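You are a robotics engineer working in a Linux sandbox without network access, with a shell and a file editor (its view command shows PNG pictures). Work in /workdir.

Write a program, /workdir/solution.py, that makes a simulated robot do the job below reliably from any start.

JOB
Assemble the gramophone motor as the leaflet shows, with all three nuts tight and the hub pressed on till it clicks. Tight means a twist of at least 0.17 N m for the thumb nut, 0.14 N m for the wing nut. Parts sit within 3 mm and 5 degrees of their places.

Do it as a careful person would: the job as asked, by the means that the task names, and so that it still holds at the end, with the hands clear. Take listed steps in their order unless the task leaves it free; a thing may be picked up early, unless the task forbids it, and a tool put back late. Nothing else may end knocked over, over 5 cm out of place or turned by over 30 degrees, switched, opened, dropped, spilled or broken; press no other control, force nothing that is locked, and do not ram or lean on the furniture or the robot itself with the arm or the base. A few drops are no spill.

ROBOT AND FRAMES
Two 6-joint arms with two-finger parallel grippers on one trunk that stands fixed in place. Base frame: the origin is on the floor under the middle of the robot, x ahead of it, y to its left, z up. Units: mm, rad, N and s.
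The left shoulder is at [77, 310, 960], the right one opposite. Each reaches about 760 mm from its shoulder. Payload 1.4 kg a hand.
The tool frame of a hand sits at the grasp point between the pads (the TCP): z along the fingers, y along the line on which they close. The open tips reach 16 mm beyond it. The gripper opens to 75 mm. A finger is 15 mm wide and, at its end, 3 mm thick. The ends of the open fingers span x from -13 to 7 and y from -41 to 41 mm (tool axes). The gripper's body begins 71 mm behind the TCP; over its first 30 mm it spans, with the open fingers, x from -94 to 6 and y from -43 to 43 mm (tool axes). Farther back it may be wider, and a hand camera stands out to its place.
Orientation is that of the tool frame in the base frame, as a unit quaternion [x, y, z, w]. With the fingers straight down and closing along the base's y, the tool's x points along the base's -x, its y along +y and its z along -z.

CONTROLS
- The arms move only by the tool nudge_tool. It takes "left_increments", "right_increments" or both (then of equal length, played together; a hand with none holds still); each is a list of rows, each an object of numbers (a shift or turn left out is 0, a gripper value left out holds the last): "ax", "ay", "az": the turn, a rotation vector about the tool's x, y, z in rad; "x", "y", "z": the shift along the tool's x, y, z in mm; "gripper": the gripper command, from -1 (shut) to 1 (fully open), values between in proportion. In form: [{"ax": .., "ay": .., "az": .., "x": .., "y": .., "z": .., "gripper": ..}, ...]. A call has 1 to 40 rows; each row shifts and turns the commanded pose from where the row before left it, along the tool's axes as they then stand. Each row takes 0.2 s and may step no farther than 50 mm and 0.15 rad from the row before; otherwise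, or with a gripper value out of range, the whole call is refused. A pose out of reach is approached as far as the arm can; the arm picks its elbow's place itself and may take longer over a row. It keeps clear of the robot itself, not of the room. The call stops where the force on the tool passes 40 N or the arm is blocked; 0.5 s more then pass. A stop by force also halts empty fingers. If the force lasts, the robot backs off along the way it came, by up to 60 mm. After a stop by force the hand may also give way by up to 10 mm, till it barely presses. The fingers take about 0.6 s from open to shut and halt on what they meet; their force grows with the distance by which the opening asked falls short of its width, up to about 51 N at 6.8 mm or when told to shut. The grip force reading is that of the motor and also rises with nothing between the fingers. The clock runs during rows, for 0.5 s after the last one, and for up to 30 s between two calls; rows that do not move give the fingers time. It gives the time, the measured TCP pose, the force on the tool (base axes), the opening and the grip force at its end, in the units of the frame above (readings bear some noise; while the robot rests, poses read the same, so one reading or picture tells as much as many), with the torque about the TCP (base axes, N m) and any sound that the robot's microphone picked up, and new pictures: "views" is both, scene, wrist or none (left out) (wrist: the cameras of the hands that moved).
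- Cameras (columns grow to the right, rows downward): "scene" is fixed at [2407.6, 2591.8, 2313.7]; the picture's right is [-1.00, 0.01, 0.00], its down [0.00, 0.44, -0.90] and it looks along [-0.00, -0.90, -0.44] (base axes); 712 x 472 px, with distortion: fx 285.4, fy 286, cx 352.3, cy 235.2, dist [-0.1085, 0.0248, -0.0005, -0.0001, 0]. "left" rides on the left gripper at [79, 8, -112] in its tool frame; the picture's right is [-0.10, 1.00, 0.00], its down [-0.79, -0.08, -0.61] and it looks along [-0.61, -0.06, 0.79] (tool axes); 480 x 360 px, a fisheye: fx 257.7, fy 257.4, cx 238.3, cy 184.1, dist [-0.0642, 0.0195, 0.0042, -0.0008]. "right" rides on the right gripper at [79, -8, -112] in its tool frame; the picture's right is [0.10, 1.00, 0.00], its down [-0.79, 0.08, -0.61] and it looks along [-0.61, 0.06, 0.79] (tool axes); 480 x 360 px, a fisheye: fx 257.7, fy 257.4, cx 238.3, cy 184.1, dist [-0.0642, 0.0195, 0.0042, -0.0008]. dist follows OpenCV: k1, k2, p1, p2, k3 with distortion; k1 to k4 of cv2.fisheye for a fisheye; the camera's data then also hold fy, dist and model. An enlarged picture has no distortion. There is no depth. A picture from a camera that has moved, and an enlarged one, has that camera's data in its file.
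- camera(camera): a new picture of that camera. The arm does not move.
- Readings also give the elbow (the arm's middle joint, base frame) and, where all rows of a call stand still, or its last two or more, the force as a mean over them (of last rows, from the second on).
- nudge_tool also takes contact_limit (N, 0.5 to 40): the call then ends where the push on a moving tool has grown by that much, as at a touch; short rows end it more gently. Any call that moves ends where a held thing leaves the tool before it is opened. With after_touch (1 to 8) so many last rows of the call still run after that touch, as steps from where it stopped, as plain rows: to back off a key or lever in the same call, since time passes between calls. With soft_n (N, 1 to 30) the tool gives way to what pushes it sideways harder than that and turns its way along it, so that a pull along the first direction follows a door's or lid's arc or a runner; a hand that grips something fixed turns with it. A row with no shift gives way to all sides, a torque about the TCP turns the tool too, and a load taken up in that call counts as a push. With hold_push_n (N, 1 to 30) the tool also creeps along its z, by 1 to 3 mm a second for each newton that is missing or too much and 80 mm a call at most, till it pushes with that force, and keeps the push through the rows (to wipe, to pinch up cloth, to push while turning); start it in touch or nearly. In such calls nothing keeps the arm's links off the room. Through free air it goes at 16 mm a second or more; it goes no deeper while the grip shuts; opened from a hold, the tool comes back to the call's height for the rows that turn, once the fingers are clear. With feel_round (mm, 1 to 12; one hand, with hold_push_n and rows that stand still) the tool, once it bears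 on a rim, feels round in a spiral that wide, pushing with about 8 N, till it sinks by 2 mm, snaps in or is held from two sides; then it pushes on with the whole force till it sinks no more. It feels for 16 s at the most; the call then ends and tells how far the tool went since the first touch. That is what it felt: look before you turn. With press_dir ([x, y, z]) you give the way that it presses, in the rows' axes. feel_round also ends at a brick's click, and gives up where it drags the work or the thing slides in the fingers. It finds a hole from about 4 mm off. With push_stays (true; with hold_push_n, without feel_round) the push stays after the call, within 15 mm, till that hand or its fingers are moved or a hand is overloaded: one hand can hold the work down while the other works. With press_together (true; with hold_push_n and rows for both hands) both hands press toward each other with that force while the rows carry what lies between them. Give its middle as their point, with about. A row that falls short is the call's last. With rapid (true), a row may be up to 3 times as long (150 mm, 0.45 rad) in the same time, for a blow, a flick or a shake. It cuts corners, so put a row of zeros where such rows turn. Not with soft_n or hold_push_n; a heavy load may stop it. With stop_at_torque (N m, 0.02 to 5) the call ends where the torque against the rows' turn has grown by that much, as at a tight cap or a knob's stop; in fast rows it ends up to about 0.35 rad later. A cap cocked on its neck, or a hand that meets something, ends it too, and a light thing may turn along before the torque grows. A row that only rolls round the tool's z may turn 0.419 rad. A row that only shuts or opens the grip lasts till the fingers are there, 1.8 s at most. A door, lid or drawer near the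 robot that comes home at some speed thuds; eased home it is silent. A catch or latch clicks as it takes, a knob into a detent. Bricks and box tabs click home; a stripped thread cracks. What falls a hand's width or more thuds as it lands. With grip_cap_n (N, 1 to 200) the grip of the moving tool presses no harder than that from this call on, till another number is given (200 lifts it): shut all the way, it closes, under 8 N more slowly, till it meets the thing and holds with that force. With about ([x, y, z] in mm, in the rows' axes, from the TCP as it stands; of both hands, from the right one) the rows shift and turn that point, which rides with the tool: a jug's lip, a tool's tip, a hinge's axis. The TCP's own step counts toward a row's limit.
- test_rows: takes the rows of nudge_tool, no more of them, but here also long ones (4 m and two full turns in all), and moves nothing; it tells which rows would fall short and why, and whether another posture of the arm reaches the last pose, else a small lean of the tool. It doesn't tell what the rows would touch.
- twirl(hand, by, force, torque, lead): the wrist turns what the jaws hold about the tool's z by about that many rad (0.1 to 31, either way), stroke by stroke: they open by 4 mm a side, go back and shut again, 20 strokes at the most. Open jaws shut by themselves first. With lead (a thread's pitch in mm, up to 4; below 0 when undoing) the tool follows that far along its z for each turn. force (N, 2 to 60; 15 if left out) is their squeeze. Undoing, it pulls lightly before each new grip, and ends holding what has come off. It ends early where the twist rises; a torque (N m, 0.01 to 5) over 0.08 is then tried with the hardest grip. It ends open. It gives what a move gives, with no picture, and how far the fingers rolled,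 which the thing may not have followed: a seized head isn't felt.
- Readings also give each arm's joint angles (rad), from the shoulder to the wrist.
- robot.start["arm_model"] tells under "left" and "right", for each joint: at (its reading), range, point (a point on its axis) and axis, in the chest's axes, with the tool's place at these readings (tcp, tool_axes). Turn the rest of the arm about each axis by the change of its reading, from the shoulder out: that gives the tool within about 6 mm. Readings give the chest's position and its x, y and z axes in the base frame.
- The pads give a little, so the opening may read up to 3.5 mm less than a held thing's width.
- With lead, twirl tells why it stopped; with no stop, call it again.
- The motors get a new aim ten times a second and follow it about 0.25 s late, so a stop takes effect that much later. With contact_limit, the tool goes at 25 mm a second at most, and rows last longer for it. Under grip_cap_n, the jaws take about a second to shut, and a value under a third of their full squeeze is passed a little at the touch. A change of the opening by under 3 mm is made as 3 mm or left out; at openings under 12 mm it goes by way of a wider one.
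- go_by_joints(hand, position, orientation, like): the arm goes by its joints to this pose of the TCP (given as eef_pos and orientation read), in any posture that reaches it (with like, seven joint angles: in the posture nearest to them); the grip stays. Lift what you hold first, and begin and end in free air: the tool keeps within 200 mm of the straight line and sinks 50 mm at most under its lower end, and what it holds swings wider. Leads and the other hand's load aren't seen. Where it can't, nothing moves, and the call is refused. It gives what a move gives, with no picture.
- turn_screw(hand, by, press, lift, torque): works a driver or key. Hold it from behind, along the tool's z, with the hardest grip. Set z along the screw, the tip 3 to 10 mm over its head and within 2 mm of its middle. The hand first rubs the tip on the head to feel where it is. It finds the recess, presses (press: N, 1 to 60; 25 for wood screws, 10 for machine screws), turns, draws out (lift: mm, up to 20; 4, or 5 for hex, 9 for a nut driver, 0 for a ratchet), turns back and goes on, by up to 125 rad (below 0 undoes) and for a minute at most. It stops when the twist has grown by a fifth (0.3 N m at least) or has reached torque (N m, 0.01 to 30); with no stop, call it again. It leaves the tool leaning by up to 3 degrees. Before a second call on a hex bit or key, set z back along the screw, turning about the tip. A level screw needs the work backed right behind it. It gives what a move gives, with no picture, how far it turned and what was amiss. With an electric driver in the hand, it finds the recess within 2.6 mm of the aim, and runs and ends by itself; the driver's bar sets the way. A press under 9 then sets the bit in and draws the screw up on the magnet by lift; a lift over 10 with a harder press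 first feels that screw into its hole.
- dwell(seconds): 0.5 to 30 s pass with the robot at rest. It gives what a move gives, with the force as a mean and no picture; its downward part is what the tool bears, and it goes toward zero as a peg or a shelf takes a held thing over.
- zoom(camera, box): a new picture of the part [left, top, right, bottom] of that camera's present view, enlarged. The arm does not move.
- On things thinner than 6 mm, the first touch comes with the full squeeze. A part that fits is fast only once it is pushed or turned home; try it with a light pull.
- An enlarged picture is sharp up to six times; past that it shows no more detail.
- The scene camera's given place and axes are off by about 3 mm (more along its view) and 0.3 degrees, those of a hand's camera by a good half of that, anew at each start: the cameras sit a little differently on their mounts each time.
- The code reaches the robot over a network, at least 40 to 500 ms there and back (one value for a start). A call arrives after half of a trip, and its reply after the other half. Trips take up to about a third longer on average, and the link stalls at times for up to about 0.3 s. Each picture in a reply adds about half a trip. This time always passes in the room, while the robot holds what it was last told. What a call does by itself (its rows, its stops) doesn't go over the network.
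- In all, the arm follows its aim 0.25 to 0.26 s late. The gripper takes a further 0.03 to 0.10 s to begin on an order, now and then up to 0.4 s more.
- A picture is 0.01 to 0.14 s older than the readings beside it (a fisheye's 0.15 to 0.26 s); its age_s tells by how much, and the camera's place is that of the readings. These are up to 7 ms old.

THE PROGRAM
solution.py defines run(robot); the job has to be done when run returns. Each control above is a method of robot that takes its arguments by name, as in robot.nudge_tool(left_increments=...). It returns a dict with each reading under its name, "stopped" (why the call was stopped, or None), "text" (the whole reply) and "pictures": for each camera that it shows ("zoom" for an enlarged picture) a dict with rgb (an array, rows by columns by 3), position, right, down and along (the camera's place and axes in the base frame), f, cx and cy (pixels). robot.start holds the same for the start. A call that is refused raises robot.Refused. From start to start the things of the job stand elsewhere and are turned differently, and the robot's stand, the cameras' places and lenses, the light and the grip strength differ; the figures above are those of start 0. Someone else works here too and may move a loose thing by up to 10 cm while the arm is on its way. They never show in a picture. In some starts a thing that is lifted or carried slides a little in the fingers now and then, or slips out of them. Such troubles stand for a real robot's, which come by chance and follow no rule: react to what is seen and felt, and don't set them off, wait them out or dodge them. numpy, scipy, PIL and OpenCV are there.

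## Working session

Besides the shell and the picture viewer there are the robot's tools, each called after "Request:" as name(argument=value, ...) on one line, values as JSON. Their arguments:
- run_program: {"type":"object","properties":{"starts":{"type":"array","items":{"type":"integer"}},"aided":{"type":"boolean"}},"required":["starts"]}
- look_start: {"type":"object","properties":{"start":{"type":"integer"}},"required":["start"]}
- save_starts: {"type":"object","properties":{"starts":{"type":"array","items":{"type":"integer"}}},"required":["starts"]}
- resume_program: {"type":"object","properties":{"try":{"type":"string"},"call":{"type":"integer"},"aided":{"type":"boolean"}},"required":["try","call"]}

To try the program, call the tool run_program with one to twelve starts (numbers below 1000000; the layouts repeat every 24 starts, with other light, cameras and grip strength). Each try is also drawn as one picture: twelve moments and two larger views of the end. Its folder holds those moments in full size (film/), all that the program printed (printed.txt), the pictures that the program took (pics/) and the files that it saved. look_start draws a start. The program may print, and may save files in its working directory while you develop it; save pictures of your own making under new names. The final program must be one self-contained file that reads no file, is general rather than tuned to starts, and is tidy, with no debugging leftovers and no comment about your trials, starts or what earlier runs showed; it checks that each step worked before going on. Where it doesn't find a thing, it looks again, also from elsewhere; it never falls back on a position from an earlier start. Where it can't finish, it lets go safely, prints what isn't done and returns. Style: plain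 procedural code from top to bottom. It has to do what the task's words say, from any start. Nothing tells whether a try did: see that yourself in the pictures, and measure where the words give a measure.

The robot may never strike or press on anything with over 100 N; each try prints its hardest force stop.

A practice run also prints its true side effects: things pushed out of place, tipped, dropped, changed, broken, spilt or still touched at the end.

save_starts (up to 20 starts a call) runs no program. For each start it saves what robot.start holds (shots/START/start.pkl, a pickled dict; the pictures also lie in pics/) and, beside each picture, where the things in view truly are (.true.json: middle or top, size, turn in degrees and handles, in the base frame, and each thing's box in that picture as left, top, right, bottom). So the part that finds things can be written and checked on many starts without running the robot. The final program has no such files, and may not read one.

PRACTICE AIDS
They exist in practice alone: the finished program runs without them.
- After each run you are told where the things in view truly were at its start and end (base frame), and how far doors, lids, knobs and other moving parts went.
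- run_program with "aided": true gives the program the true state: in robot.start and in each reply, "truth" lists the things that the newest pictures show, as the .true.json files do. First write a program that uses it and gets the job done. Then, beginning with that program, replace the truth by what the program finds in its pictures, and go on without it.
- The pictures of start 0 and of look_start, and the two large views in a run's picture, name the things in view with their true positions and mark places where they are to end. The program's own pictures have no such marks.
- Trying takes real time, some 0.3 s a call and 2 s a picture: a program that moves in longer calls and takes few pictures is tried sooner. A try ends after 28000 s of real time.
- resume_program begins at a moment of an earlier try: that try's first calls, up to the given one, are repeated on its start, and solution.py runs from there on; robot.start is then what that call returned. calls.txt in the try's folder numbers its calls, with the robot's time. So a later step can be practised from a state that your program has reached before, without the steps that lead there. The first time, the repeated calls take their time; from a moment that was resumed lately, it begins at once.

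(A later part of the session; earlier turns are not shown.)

```bash
cd /workdir && cat src/40_arm.py
```

```text
# ---------------------------------------------------------------- the hands

FULL_GAP = 75.0
FINGER = [(16, -6.5, 3), (-12, -32, 8), (-40, -67, 20), (-48, -88, 24), (-57, -88, 26)]   # z, back x, thickness
FINGER_FRONT, TIP = 6.0, 16.0
STIFFNESS = np.array([80e3, 80e3, 80e3, 10e3, 10e3, 10e3])     # of the joints, N mm per rad


class Stuck(Exception):
    """The job cannot be carried on."""


def finger_slice(z, back, thickness, gap, side):
    return oblong(back, FINGER_FRONT, side * gap / 2, side * (gap / 2 + thickness), z)


def make_hand(gap):
    """The hand as its own camera sees it, in the tool's frame; its edges are the fingers' outlines."""
    m = solid()
    for side in (1, -1):
        slices = [finger_slice(z, back - 1, thickness + 1.5, gap - 0.6, side) for z, back, thickness in FINGER]
        add_hull(m, 'dark', np.vstack(slices[:2]))
        add_hull(m, 'dark', np.vstack(slices[1:]))
    add_hull(m, 'dark', np.vstack([oblong(-94, 8, -70, 70, z) for z in (-56, -200)]))
    return m


def make_finger_outlines(gap):
    m = solid()
    inner = [(6, 0.3, 16), (-6.5, 0.3, 16), (-32, 1.5, -12), (-50, 3.4, -28.6)]
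    outer = [(6, 3.0, 15), (6, 8.0, -12), (6, 13.6, -25), (6, 19.75, -40)]
    for side in (1, -1):
        for line, way in ((inner, -side), (outer, side)):
            points = (np.array(line) + [0, gap / 2, 0]) * [1, side, 1]
            m.lumps.append((points, 'dark'))
                add_line(m, a, b, (1, 0, 0), (1, 0, 0), bright=(0, way, 0))
    return m


def box_skin(low, high, spacing):
    axes = [np.linspace(a, b, int(np.ceil((b - a) / spacing)) + 1) for a, b in zip(low, high)]
    points = np.stack(np.meshgrid(*axes), -1).reshape(-1, 3)
    return points[((points == low) | (points == high)).any(1)]


@lru_cache(maxsize=200)
def hand_points(gap):
    """Points all over the hand, in the tool's frame."""
    z, back, thickness = np.array(FINGER)[::-1].T
    points = []
    for level in np.r_[16:-12:-2.0, -12:-58:-4.0]:
        corners = finger_slice(level, np.interp(level, z, back), np.interp(level, z, thickness), gap, 1)
        for a, b in zip(corners, np.roll(corners, -1, 0)):
            points.append(np.linspace(a, b, int(np.linalg.norm(b - a) / 3.5) + 1, endpoint=False))
    half_width = max(48, gap / 2 + 26)
    body = box_skin((-94, -half_width, -102), (8, half_width, -60), 6.5)
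    camera = box_skin((8, -32, -139), (104, 32, -100), 6.5)
    wrist = box_skin((-80, -36, -230), (-8, 36, -110), 18)
    fingers = np.vstack(points)
    return np.vstack([fingers, fingers * [1, -1, 1], body[body[:, 2] > -102], camera[camera[:, 2] > -139], wrist])


def reading_pose(hand):
    return pose(Rotation.from_quat(job.reading[hand + '_orientation']).as_matrix(), job.reading[hand + '_eef_pos'])


def reading_joints(hand):
    return np.delete(np.array(job.reading[hand + '_joint angles'], float), 2)


def gap_of(hand):
    return job.reading[hand + '_finger_gap']


def camera_pose(picture):
    u, _, vt = np.linalg.svd(np.array([picture['right'], picture['down'], picture['along']], float).T)
    return pose(u @ vt, picture['position'])


# ---------------------------------------------------------------- where the hands truly are
# The motors' readings are off by degrees. Every sight of the bed goes into one estimate of the
# robot's place and, for each arm, of its joints' offsets and sag, its shoulder and its camera.

OFFSET, SAG, SHOULDER, MOUNT = slice(0, 6), slice(6, 12), slice(12, 18), slice(18, 24)
BASE_SPREAD = np.r_[200, 200, 50, 0.04, 0.04, 0.3]
ARM_SPREAD = np.r_[0.015, 0.02, 0.02, 0.04, 0.04, 0.05, 1e-4, 0.01, 0.01, 0.01, 0.01, 1e-4,
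                   1.5, 1.5, 1.5, 0.003, 0.003, 0.003, 0.4, 0.4, 0.4, 0.004, 0.004, 0.004]
ARM_SHARE = {'left': np.r_[0:6, 6:30], 'right': np.r_[0:6, 30:54]}
SIGHT_NOISE = np.diag(np.square([0.6, 0.6, 0.6, 0.002, 0.002, 0.004]))


def joint_errors(q, errors):
    a, b, c = q[1], q[1] + q[2] - ELBOW_BEND, q[1] + q[2] + q[3]
    levers = np.array([0, np.sin(a) + np.sin(b) - 1, np.sin(b) - 1, np.sin(c), np.cos(c) * np.cos(q[4]), 0])
    return errors[OFFSET] + errors[SAG] * levers


def arm_base(hand, x):
    """The frame of an arm's readings in the bed's frame."""
    return twist(x[:6]) @ job.first_guess @ twist(x[6:][SHOULDER], shoulder(hand))


def true_pose(hand, q, x):
    return arm_base(hand, x) @ forward(hand, q + joint_errors(q, x[6:]))


def true_camera(hand, q, x):
    return true_pose(hand, q, x) @ twist(x[6:][MOUNT]) @ job.mounts[hand]


def estimate(hand):
    return job.errors[ARM_SHARE[hand]]


def tool_pose(hand):
    return true_pose(hand, reading_joints(hand), estimate(hand))


def mount_of(hand):
    return twist(estimate(hand)[6:][MOUNT]) @ job.mounts[hand]


def joints_for(hand, T):
    """The joint readings at which the tool is truly at T, or None."""
    q = backward(hand, inv(job.bases[hand]) @ T)
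    if q is None:
        return None
    errors = estimate(hand)[6:]
    return q - joint_errors(q - errors[OFFSET], errors)


def room_in_joints(q):
    """How far the joints are from their limits; a nearly straight elbow counts as a limit."""
    if q is None:
        return -1.0
    return min((q - JOINT_LOW).min(), (JOINT_HIGH - q).min(), (q[2] - ELBOW_BEND - 0.2) / 3)


def update_estimate(rounds):
    belief = 1 / np.r_[BASE_SPREAD, ARM_SPREAD, ARM_SPREAD] ** 2
    for _ in range(rounds):
        info, pull = np.diag(belief), -belief * job.errors
        for hand, q, camera, pivot, weight in job.sights:
            x = estimate(hand)
            miss = untwist(true_camera(hand, q, x) @ inv(camera), pivot)
            J = np.array([untwist(true_camera(hand, q, x + dx) @ inv(camera), pivot) - miss
                          for dx in 1e-5 * np.eye(len(x))]).T / 1e-5
            weight = weight / max(1.0, np.sqrt(miss @ weight @ miss) / 4)
            info[np.ix_(ARM_SHARE[hand], ARM_SHARE[hand])] += J.T @ weight @ J
            pull[ARM_SHARE[hand]] -= J.T @ weight @ miss
        job.errors = job.errors + np.linalg.solve(info, pull)
    job.bases = {hand: arm_base(hand, estimate(hand)) for hand in HANDS}


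def note_sight(view, bed_fit, rounds=1):
    """Takes in where a picture showed the bed."""
    weight = np.linalg.inv(np.linalg.inv(bed_fit.info / 10 + 1e-6 * np.eye(6)) + SIGHT_NOISE)
    back = inv(bed_fit.pose)
    job.sights.append((view.hand, view.joints, back @ view.camera, apply(back, bed_fit.pivot), weight))
    update_estimate(rounds)


# ---------------------------------------------------------------- pictures

def hand_view(hand, rgb, f, centre):
    view = make_view(rgb, f, centre, tool_pose(hand) @ mount_of(hand))
    view.hand, view.joints, view.tool = hand, reading_joints(hand), tool_pose(hand)
    view.blockers = [(make_hand(gap_of(hand)), view.tool)]
    return view


def in_tool_frame(view):
    back = inv(view.tool)
    return SimpleNamespace(**{**vars(view), 'camera': back @ view.camera,
                              'blockers': [(m, back @ T) for m, T in view.blockers]})


def fisheye_pixels(hand, directions):
    lens = job.lenses[hand]
    off_axis = np.hypot(directions[..., 0], directions[..., 1]) + 1e-9
    angle = np.arctan2(off_axis, directions[..., 2])
    bent = angle * np.polyval([*lens['dist'][3::-1], 1], angle ** 2)
    return (bent / off_axis)[..., None] * directions[..., :2] * lens['f'] + [lens['cx'], lens['cy']]


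def wide_look(hand):
    """The whole picture of a hand's camera, straightened."""
    picture = job.robot.camera(camera=hand)['pictures'][hand]
    f, centre = 330.0, (560.0, 300.0)
    u, v = np.meshgrid(np.arange(1120.0), np.arange(520.0))
    source = fisheye_pixels(hand, np.dstack([u - centre[0], v - centre[1], np.full(u.shape, f)]))
    rgb = cv2.remap(picture['rgb'], source.astype(np.float32), None, cv2.INTER_CUBIC, borderMode=cv2.BORDER_REPLICATE)
    return hand_view(hand, rgb, f, centre)


def look(hand, point, width):
    """An enlarged picture, about width mm across, around a point."""
    target = apply(inv(tool_pose(hand) @ mount_of(hand)), point)
    half = np.clip(130 * width / np.linalg.norm(target), 35, 150)
    u, v = np.clip(fisheye_pixels(hand, target), half, np.array([480, 360]) - half)
    box = [int(round(edge)) for edge in (u - half, v - half, u + half, v + half)]
    picture = job.robot.zoom(camera=hand, box=box)['pictures']['zoom']
    return hand_view(hand, picture['rgb'], picture['f'], (picture['cx'], picture['cy']))


# ---------------------------------------------------------------- keeping clear of things

CELL, CORNER, CELLS = 1.5, np.array([-330.0, -750.0]), (570, 1000)


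def cells_of(points):
    return np.clip(np.round((points[..., :2] - CORNER) / CELL).astype(int), 0, np.array(CELLS) - 1)


def standing_things(without=()):
    """All things whose place is known, as (solid, pose)."""
    return [(thing.solid, thing.pose) for name, thing in job.things.items()
            if thing.pose is not None and name not in without]


def relief(things, margin):
    """A map of how high the things rise, widened by the margin."""
    heights = np.full(CELLS, TABLE_TOP, np.float32)
    lumps = [apply(T, corners) for m, T in things for corners, _ in m.lumps]
    for corners in sorted(lumps, key=lambda corners: corners[:, 2].max()):
        rim = cv2.convexHull(np.round((corners[:, 1::-1] - CORNER[::-1]) / CELL * 8).astype(np.int32))
        cv2.fillConvexPoly(heights, rim, float(corners[:, 2].max()), cv2.LINE_8, 3)
    size = 2 * int(round(margin / CELL)) + 1
    return cv2.dilate(heights, cv2.getStructuringElement(cv2.MORPH_ELLIPSE, (size, size)))


def clearance(heights, points):
    i, j = cells_of(points).T
    return (points[:, 2] - heights[i, j]).min()


def near_trunk(hand, points):
    x, y, _ = apply(inv(job.bases[hand]), points).T
    return ((x < 170) & (abs(y) < 240)).any()


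# ---------------------------------------------------------------- moving

def row_between(A, B):
    step = untwist(inv(A) @ B)
    return dict(zip(('x', 'y', 'z', 'ax', 'ay', 'az'), map(float, step)))


def blend(A, B, share):
    turn = rotvec(A[:3, :3].T @ B[:3, :3])
    return pose(A[:3, :3] @ rot(share * turn), A[:3, 3] + share * (B[:3, 3] - A[:3, 3]))


def paced(poses, stride):
    """Poses along a path, at most stride mm and a row's turn apart, closer at both ends."""
    steps = np.array([untwist(inv(A) @ B) for A, B in zip(poses, poses[1:])])
    lengths = np.maximum(np.linalg.norm(steps[:, :3], axis=1) / stride, np.linalg.norm(steps[:, 3:], axis=1) / 0.145)
    marks = np.r_[0, np.cumsum(lengths + 1e-9)]
    count = int(np.ceil(marks[-1] + 1))
    paces = np.ones(count)
    paces[[0, -1]] = 0.5
    places = np.interp(np.cumsum(paces) / paces.sum() * marks[-1], marks, np.arange(len(marks)))
    starts = np.minimum(places.astype(int), len(poses) - 2)
    return [blend(poses[i], poses[i + 1], place - i) for i, place in zip(starts, places)]


def send(hand, aims, gap=None, **options):
    """Leads the commanded pose through the aims, in the robot's frame. Gives why it stopped, or None."""
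    for first in range(0, len(aims), 40):
        batch = [job.aims[hand]] + aims[first:first + 40]
        rows = [row_between(A, B) for A, B in zip(batch, batch[1:])]
        if gap is not None:
            rows[0]['gripper'] = float(np.clip(2 * gap / FULL_GAP - 1, -1, 1))
        job.reading = job.robot.nudge_tool(**{hand + '_increments': rows}, **options)
        job.aims[hand] = batch[-1]
        if job.reading['stopped']:
            job.aims[hand] = reading_pose(hand)
            return job.reading['stopped']
    return None


def aim_for(hand, T, push=0.0):
    """The command under which the soft arm, with what it holds, rests at T and pushes down so hard."""
    q = joints_for(hand, T)
    if q is None:
        raise Stuck(f'the {hand} arm does not reach far enough')
    point = np.array([0, 0, TIP])
    if job.held is not None and job.held.hand == hand:
        thing = job.things[job.held.name]
        point, push = middle_of(thing.solid, job.held.pose), push - thing.weight
    heights = np.array([apply(forward(hand, q + dq), point)[2] for dq in np.vstack([np.zeros(6), 1e-5 * np.eye(6)])])
    return forward(hand, q - push * (heights[1:] - heights[0]) / 1e-5 / STIFFNESS)


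def glide(hand, poses, stride=45.0, gap=None, **options):
    """Takes the tool along straight lines through poses in the bed's frame."""
    return send(hand, paced([job.aims[hand]] + [aim_for(hand, T) for T in poses], stride), gap, **options)


def miss_of(hand, goal):
    """The shift and the turn that would take the tool to the goal."""
    T = tool_pose(hand)
    return untwist(goal @ inv(T), T[:3, 3])


def steer(hand, goal, drop=0.0, stride=4.0, gain=0.65, **options):
    """Makes up for most of the way that the tool lies off the goal, and lowers it by drop on top."""
    R, A = job.bases[hand][:3, :3].T, job.aims[hand]
    step = gain * miss_of(hand, goal) - np.r_[drop * UP, 0, 0, 0]
    B = twist(np.r_[R @ step[:3], R @ step[3:]], A[:3, 3]) @ A
    count = int(np.ceil(np.linalg.norm(step[:3]) / stride + np.linalg.norm(step[3:]) / 0.1))
    return send(hand, [blend(A, B, share) for share in np.arange(1, count + 1) / count], **options)


def level_with(hand, goal):
    """The goal at the tool's present height."""
    return shift(0, 0, -miss_of(hand, goal)[2]) @ goal


def set_gap(hand, gap, **options):
    send(hand, [job.aims[hand]], gap, **options)


def drawn_in(hand, T):
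    """The pose, moved toward the shoulder till the arm reaches it."""
    inward = unit((apply(job.bases[hand], shoulder(hand)) - T[:3, 3]) * [1, 1, 0])
    for distance in range(0, 200, 5):
        nearer = pose(p=distance * inward) @ T
        if room_in_joints(joints_for(hand, nearer)) > 0:
            return nearer
    return T


def route(hand, start, goal, points, heights, headroom=18.0):
    """Poses from start to goal: even in the joints, and arched over whatever stands between."""
    q0, q1 = joints_for(hand, start), joints_for(hand, goal)
    count = int(max(np.linalg.norm(goal[:3, 3] - start[:3, 3]) / 15, abs(q1 - q0).max() / 0.1)) + 2
    poses = [true_pose(hand, q, estimate(hand)) for q in np.linspace(q0, q1, count)]
    for _ in range(3):
        levels = np.array([T[2, 3] + max(0, headroom - clearance(heights, apply(T, points))) for T in poses])
        arch = np.minimum(np.maximum.accumulate(levels), np.maximum.accumulate(levels[::-1])[::-1])
        arch = np.max([level - 12 * abs(np.arange(count) - i) for i, level in enumerate(arch)], axis=0)
        poses = [drawn_in(hand, shift(0, 0, level - T[2, 3]) @ T) for T, level in zip(poses, arch)]
    return poses + [goal]


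def carried_points(hand):
    points = hand_points(gap_of(hand))
    if job.held is not None and job.held.hand == hand:
        skin = job.things[job.held.name].solid.edges[::6, POINT]
        points = np.vstack([points, apply(job.held.pose, skin), apply(job.held.pose, corners_of(job.things[job.held.name].solid))])
    return points


def travel(hand, goal, gap=None):
    """Takes the hand over all things to a pose, after getting the other hand out of the way."""
    for other in HANDS:
        if other != hand and not job.parked[other]:
            park(other)
    job.parked[hand] = False
    points = np.vstack([carried_points(hand), hand_points(gap_of(hand) if gap is None else gap)])
    poses = route(hand, tool_pose(hand), goal, points, relief(standing_things(), 15))
    return glide(hand, poses, 45.0 if job.held is None else 30.0, gap)


def park(hand):
    job.parked[hand] = True
    goal = job.bases[hand] @ pose(downward(0, 0), (260, 420 * HANDS[hand], 990))
    glide(hand, route(hand, tool_pose(hand), goal, carried_points(hand), relief(standing_things(), 15)))
```

```bash
cd /workdir && cat src/60_grips.py src/70_handling.py
```

```text
# ---------------------------------------------------------------- the parts, and how they can be held

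ANY_TURN = np.arange(24) * np.pi / 12
LEAN_STEP, LEAN_STEPS = 7.5 * DEG, 48
ON_FOOT, ON_TOP, ON_FLANK = (0, 0, -1), (0, 0, 1), (1, 0, 0)


def part(m, weight, seat, rise, grips, rests=(ON_FOOT,), turns=ANY_TURN):
    """seat is where it belongs and rise how far above that it meets its post. A grip is (centre,
    facing, width, how far the tips reach past the centre). rests are the sides that it may be set
    down on, and turns are those that leave it the same."""
    return SimpleNamespace(solid=m, pose=None, fixed=False, weight=weight, seat=seat, rise=rise,
                           grips=grips, rests=rests, turns=turns)


def round_grip(level, width, bite):
    return [((0, 0, level), 0, width, bite)]


def flat_grip(centre, facing, width, bite):
    return [(centre, facing, width, bite), (centre, facing + np.pi, width, bite)]


def make_parts():
    """The parts in the leaflet's order."""
    pillar, nut, rolling = round_grip(46, 16, 14), round_grip(9, 23.4, 6), (ON_FOOT, ON_FLANK)
    return {
        'barrel': part(make_barrel(), 3.6, shift(0, ARBOR, WASHER_TOP), 87, round_grip(24, 58, 8)),
        'spindle': part(make_spindle(), 0.5, shift(0, BUSH, PLATE_TOP), 20, round_grip(74, 6.9, 14), rests=()),
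        'second wheel': part(make_second_wheel(), 0.8, shift(0, WHEEL_POST, WASHER_TOP), 67, round_grip(50, 18, 7)),
        'governor': part(make_governor(), 0.6, shift(0, GOVERNOR_POST, WASHER_TOP), 67, round_grip(54, 32, 9), rests=()),
        'brake': part(make_brake(), 0.4, shift(BRAKE_X, np.mean(BRAKE_PINS), PLATE_TOP), 9,
                      flat_grip((0.5, 0, 46), 0, 13.6, 12), turns=[0]),
        'left pillar': part(make_pillar(), 0.6, shift(0, STUD, PLATE_TOP), 87, pillar),
        'right pillar': part(make_pillar(), 0.6, shift(0, -STUD, PLATE_TOP), 87, pillar),
        'bridge': part(make_bridge(), 2.0, shift(0, 0, BRIDGE_LEVEL), 28,
                       flat_grip((0, 0, 4), np.pi / 2, 40, 7), turns=[0]),
        'left thumb nut': part(make_thumb_nut(), 0.3, shift(0, STUD, BRIDGE_TOP), 17, nut, rolling),
        'right thumb nut': part(make_thumb_nut(), 0.3, shift(0, -STUD, BRIDGE_TOP), 17, nut, rolling),
        'pawl': part(make_pawl(), 0.1, shift(*PAWL_PIN, BRIDGE_TOP) @ spin(167 * DEG), 11,
                     flat_grip((1, 0, 6), 0, 10.9, 4) + flat_grip((7.5, 0, 5), np.pi / 2, 26, 4),
                     (ON_FOOT, (0.15, -1, 0), (0.13, 1, 0)), turns=[0]),
        'ratchet': part(make_ratchet(), 0.4, shift(0, ARBOR, BRIDGE_TOP), 19, round_grip(5, 37.5, 4), rolling),
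        'wing nut': part(make_wing_nut(), 0.2, shift(0, ARBOR, BRIDGE_TOP + 8), 11,
                         flat_grip((0, 0, 15), 0, 43, 9), rolling, turns=[0, np.pi]),
        'hub': part(make_hub(), 0.8, shift(0, BUSH, 94), 12, round_grip(17, 48, 7), rolling),
    }


def grip_pose(grip, lean, bite):
    """The tool's pose in the part's frame; lean counts in steps."""
    return pose(downward(grip[1], lean * LEAN_STEP), grip[0]) @ shift(0, 0, bite - TIP)


def touches(m, points, margin):
    x, y, radius, z0, z1 = m.rods.T
    inside = ((np.hypot(points[:, :1] - x, points[:, 1:2] - y) < radius + margin)
              & (points[:, 2:] > z0 - margin) & (points[:, 2:] < z1 + margin)).any()
    return inside or any(((points @ planes[:, :3].T + planes[:, 3]) < margin).all(1).any() for planes in m.hulls)


@lru_cache(maxsize=None)
def own_grips(name):
    """The (grip, lean) in which the hand keeps clear of the part itself, with the tool's pose."""
    thing = job.things[name]
    every = [(number, lean, grip_pose(grip, lean, grip[3])) for number, grip in enumerate(thing.grips)
             for lean in range(LEAN_STEPS)]
    return [(number, lean, G) for number, lean, G in every
            if not touches(thing.solid, apply(G, hand_points(thing.grips[number][2] + 3)), 0.5)]


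def reliefs(name):
    """The relief of all but one part: with a narrow margin, and with a comfortable one."""
    return [relief(standing_things([name]), margin) for margin in (2, 7)]


def headroom(T, points, heights):
    """How high the hand is over the things; only its tips may come close."""
    return clearance(heights, apply(T, points) - np.outer(np.clip((TIP - 4 - points[:, 2]) / 4, 0, 4), UP))


def strain(hand, T, rise):
    """How awkward it is for the arm to go up and down from a pose; infinite if it cannot."""
    low = joints_for(hand, T)
    room = room_in_joints(low)
    room = min(room, room_in_joints(joints_for(hand, shift(0, 0, rise) @ T))) if room > 0.03 else room
    if room < 0.03:
        return np.inf
    return 0.08 / room + 0.15 * low[5] ** 2 + 0.5 * (low[4] - np.pi / 2) ** 2


def ways_to_hold(name, poses, rise, slack, maps):
    """For each (hand, grip, lean), the easiest way to hold the part at one of the poses, with the
    fingers slack mm wider than it."""
    thing, ways = job.things[name], {}
    for number, lean, G in own_grips(name):
        grip = thing.grips[number]
        points = hand_points(grip[2] + slack)
        for T in poses:
            tip_slope, slant, steepness = -T[2] @ G[:, :3]
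            if steepness < np.cos(62 * DEG) or abs(slant) > 0.6:
                continue
            lift = max(0, 0.5 - headroom(T @ G, points, maps[0]))
            if lift > grip[3] * steepness + 6 * abs(tip_slope) - 2.5:
                continue
            tool = shift(0, 0, lift) @ T @ G
            crowded = np.clip(-headroom(tool, points, maps[1]) / 4, 0, 1)
            for hand in HANDS:
                cost = strain(hand, tool, rise) + 4 * (1 - steepness) + 0.15 * lift + crowded + number // 2
                key = hand, number, lean
                if cost < (ways[key].cost if key in ways else np.inf) and not near_trunk(hand, apply(tool, points)):
                    ways[key] = SimpleNamespace(cost=cost, pose=T, up=tool[2, :3], lift=lift, rest=None)
    return ways


def best_move(name, picks, puts):
    """The cheapest grip that suits both ends, or None."""
    shared = [key for key in picks if key in puts]
    if not shared:
        return None
    hand, number, lean = key = min(shared, key=lambda key: picks[key].cost + puts[key].cost)
    pick, put, grip = picks[key], puts[key], job.things[name].grips[number]
    away = pick.lift * pick.up + max(0, put.lift - pick.lift * pick.up @ put.up) * put.up
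    return SimpleNamespace(hand=hand, cost=pick.cost + put.cost, start=pick.pose, goal=put.pose, rest=put.rest,
                           grip=grip_pose(grip, lean, grip[3]) @ pose(p=away), width=grip[2], centre=grip[0])


def same_poses(T, turns):
    return [T @ spin(turn) for turn in turns]


def seat_poses(thing):
    return same_poses(thing.seat, ANY_TURN if len(thing.turns) > 1 else [0])


def lowered(m, T, level):
    """The pose, moved up or down till the solid stands on that level."""
    return shift(0, 0, level - apply(T, corners_of(m))[:, 2].min()) @ T


def free_spots(radius, heights):
    """Roomy places on the board: one before each arm and one between them."""
    room = cv2.distanceTransform((abs(heights - BOARD_TOP) < 1).astype(np.uint8), cv2.DIST_L2, 5) * CELL - radius
    places = np.indices(CELLS).transpose(1, 2, 0) * CELL + CORNER
    spots = []
    for y in (0, 260, -260):
        worth = np.minimum(room, 45) - 0.25 * np.linalg.norm(places - apply(job.bases['left'], (370, y, 750))[:2], axis=2)
        spots.append(places[np.unravel_index(np.where(room > 6, worth, -np.inf).argmax(), CELLS)])
    return spots


def staging_poses(name, heights):
    """Poses in which the part could be set down on the way, to be gripped anew."""
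    thing = job.things[name]
    sides = [unit(side) for side in thing.rests]
    present = -thing.pose[2, :3]
    if min([angle_between(side, present) for side in sides] + [np.pi]) > 60 * DEG:
        sides.append(present)
    poses = []
    for x, y in free_spots(size_of(thing.solid) / 3, heights):
        for side in sides:
            T = pose(turn_onto(side, -UP))
            T = lowered(thing.solid, pose(p=-middle_of(thing.solid, T)) @ T, BOARD_TOP)
            headings = [0] if len(thing.turns) > 2 and abs(side[2]) > 0.99 else ANY_TURN[::2]
            poses += [shift(x, y, 0) @ spin(angle) @ T for angle in headings]
    return poses


def with_set_downs(name, puts, stops):
    """Adds to the ways of putting the part those that set it down at a stop from which it can go on.
    It may be set down a little aslant, as it then tips onto the side that is meant."""
    thing, more = job.things[name], dict(puts)
    for ways in stops:
        onward = best_move(name, ways, puts)
        for (hand, number, lean), way in ways.items() if onward else ():
            grip = thing.grips[number]
            for slant in range(-2, 3):
                key, cost = (hand, number, (lean + slant) % LEAN_STEPS), way.cost + onward.cost + 2 + abs(slant)
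                if key not in more or cost < more[key].cost:
                    T = way.pose @ grip_pose(grip, lean, TIP) @ inv(grip_pose(grip, lean + slant, TIP))
                    more[key] = SimpleNamespace(cost=cost, pose=T, up=way.up, lift=way.lift, rest=way.pose)
    return more


def plan_move(name):
    """The next move that brings the part nearer to its seat: straight there, or to a stop on the way."""
    thing, maps = job.things[name], reliefs(name)
    picks = ways_to_hold(name, same_poses(thing.pose, thing.turns), 45, 12, maps)
    puts = ways_to_hold(name, seat_poses(thing), thing.rise + 14, 8, maps)
    move = best_move(name, picks, puts)
    if move is None or move.cost > 5:
        stops = [ways_to_hold(name, same_poses(T, thing.turns), 45, 12, maps) for T in staging_poses(name, maps[0])]
        for _ in range(4):
            puts = with_set_downs(name, puts, stops)
        move = best_move(name, picks, puts)
    return move
# ---------------------------------------------------------------- looking at parts

def blockers_of(name):
    return standing_things([name])


def refit(hand, name, reach):
    """Looks at a part that lies within reach mm of where it was seen. Tells whether it is there."""
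    thing, blockers = job.things[name], blockers_of(name)
    view = look(hand, middle_of(thing.solid, thing.pose), size_of(thing.solid) + 2 * reach + 15)
    guess = sweep(view, thing.solid, [thing.pose], reach, 0.5, blockers)[0]
    result = fit([view], thing.solid, guess, (3, 3, 1.5, 0.01, 0.01, 0.05), blockers=blockers, search=2, prior=thing.pose)
    if result.score > 0.4:
        thing.pose = result.pose
    return result.score > 0.4


def refit_held():
    """Measures how the part sits in the fingers. Tells whether it was seen there."""
    held = job.held
    m = job.things[held.name].solid
    view = in_tool_frame(look(held.hand, middle_of(m, tool_pose(held.hand) @ held.pose), size_of(m) + 25))
    result = fit([view], m, held.pose, (3, 0.7, 3, 0.01, 0.1, 0.02), pivot=held.pivot, search=2.5)
    if result.score > 0.4:
        held.pose = result.pose
    return result.score > 0.4


def bed_offset(hand, point):
    """Where the bed truly lies in the frame that the readings give, as seen around a point."""
    view = look(hand, point * [0.8, 0.7, 0.6], 220)
    held = [] if job.held is None else [(job.things[job.held.name].solid, view.tool @ job.held.pose)]
    result = thorough_fit([view], assembly(), np.eye(4), (3, 3, 3, 0.01, 0.01, 0.01), [(0, 4, 0), (4, 0, 0)],
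                          pivot=point, blockers=held, search=2.5)
    return result.pose if result.score > 0.35 else np.eye(4)


# ---------------------------------------------------------------- taking and putting

def holds(hand, width):
    return -5 < gap_of(hand) - width < 3


def take(name, move):
    """Grips the part and lifts it. Tells whether that worked."""
    thing, hand = job.things[name], move.hand
    thing.pose = move.start
    travel(hand, shift(0, 0, 45) @ thing.pose @ move.grip, gap=move.width + 20)
    if not refit(hand, name, 6):
        return False
    glide(hand, [shift(0, 0, 5) @ thing.pose @ move.grip], stride=14, gap=move.width + 14)
    if not refit(hand, name, 3):
        return False
    for _ in range(4):
        steer(hand, thing.pose @ move.grip, gain=0.8)
        if (abs(miss_of(hand, thing.pose @ move.grip)[:3]) < (1.5, 1.5, 1)).all():
            break
    set_gap(hand, 0)
    grasp = tool_pose(hand)
    job.held = SimpleNamespace(hand=hand, name=name, pose=inv(grasp) @ thing.pose, width=move.width,
                               pivot=np.array([0, 0, 10.0]))
    thing.pose = None
    glide(hand, [grasp, shift(0, 0, 45) @ grasp], stride=9)
    return holds(hand, move.width)


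def put(name, seat):
    """Threads the held part onto its post and lowers it to its seat."""
    thing, held, hand = job.things[name], job.held, job.held.hand
    travel(hand, shift(0, 0, thing.rise + 10) @ seat @ inv(held.pose))
    refit_held()
    goal = bed_offset(hand, seat[:3, 3] + thing.rise * UP) @ seat @ inv(held.pose)
    for height in (6, 3):
        steer(hand, shift(0, 0, thing.rise + height) @ goal)
    for _ in range(5):
        steer(hand, level_with(hand, goal), drop=min(4, thing.rise))
        if -miss_of(hand, goal)[2] < thing.rise - 6:
            break
    else:
        return False
    steer(hand, level_with(hand, goal), drop=-miss_of(hand, goal)[2] - 1, stride=6, contact_limit=20)
    for _ in range(4):
        if miss_of(hand, goal)[2] > -0.5:
            break
        steer(hand, level_with(hand, goal), drop=2.5)
    return miss_of(hand, goal)[2] > -3


def set_down(name, T):
    """Lowers the held part to the board, about as the pose T says."""
    held, hand = job.held, job.held.hand
    travel(hand, shift(0, 0, 25) @ T @ inv(held.pose))
    refit_held()
    goal = T @ inv(held.pose)
    goal = shift(0, 0, BOARD_TOP - apply(goal, carried_points(hand))[:, 2].min()) @ goal
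    steer(hand, shift(0, 0, 5) @ goal, gain=1, stride=6)
    steer(hand, level_with(hand, goal), drop=5 - miss_of(hand, goal)[2], stride=3)


def let_go(T):
    """Opens the fingers just enough, and lifts the hand off the part, which is left at T."""
    held, job.held = job.held, None
    job.things[held.name].pose = T
    glide(held.hand, [tool_pose(held.hand)], stride=15)
    set_gap(held.hand, held.width + 9)
    glide(held.hand, [shift(0, 0, 45) @ tool_pose(held.hand)], stride=10)
```

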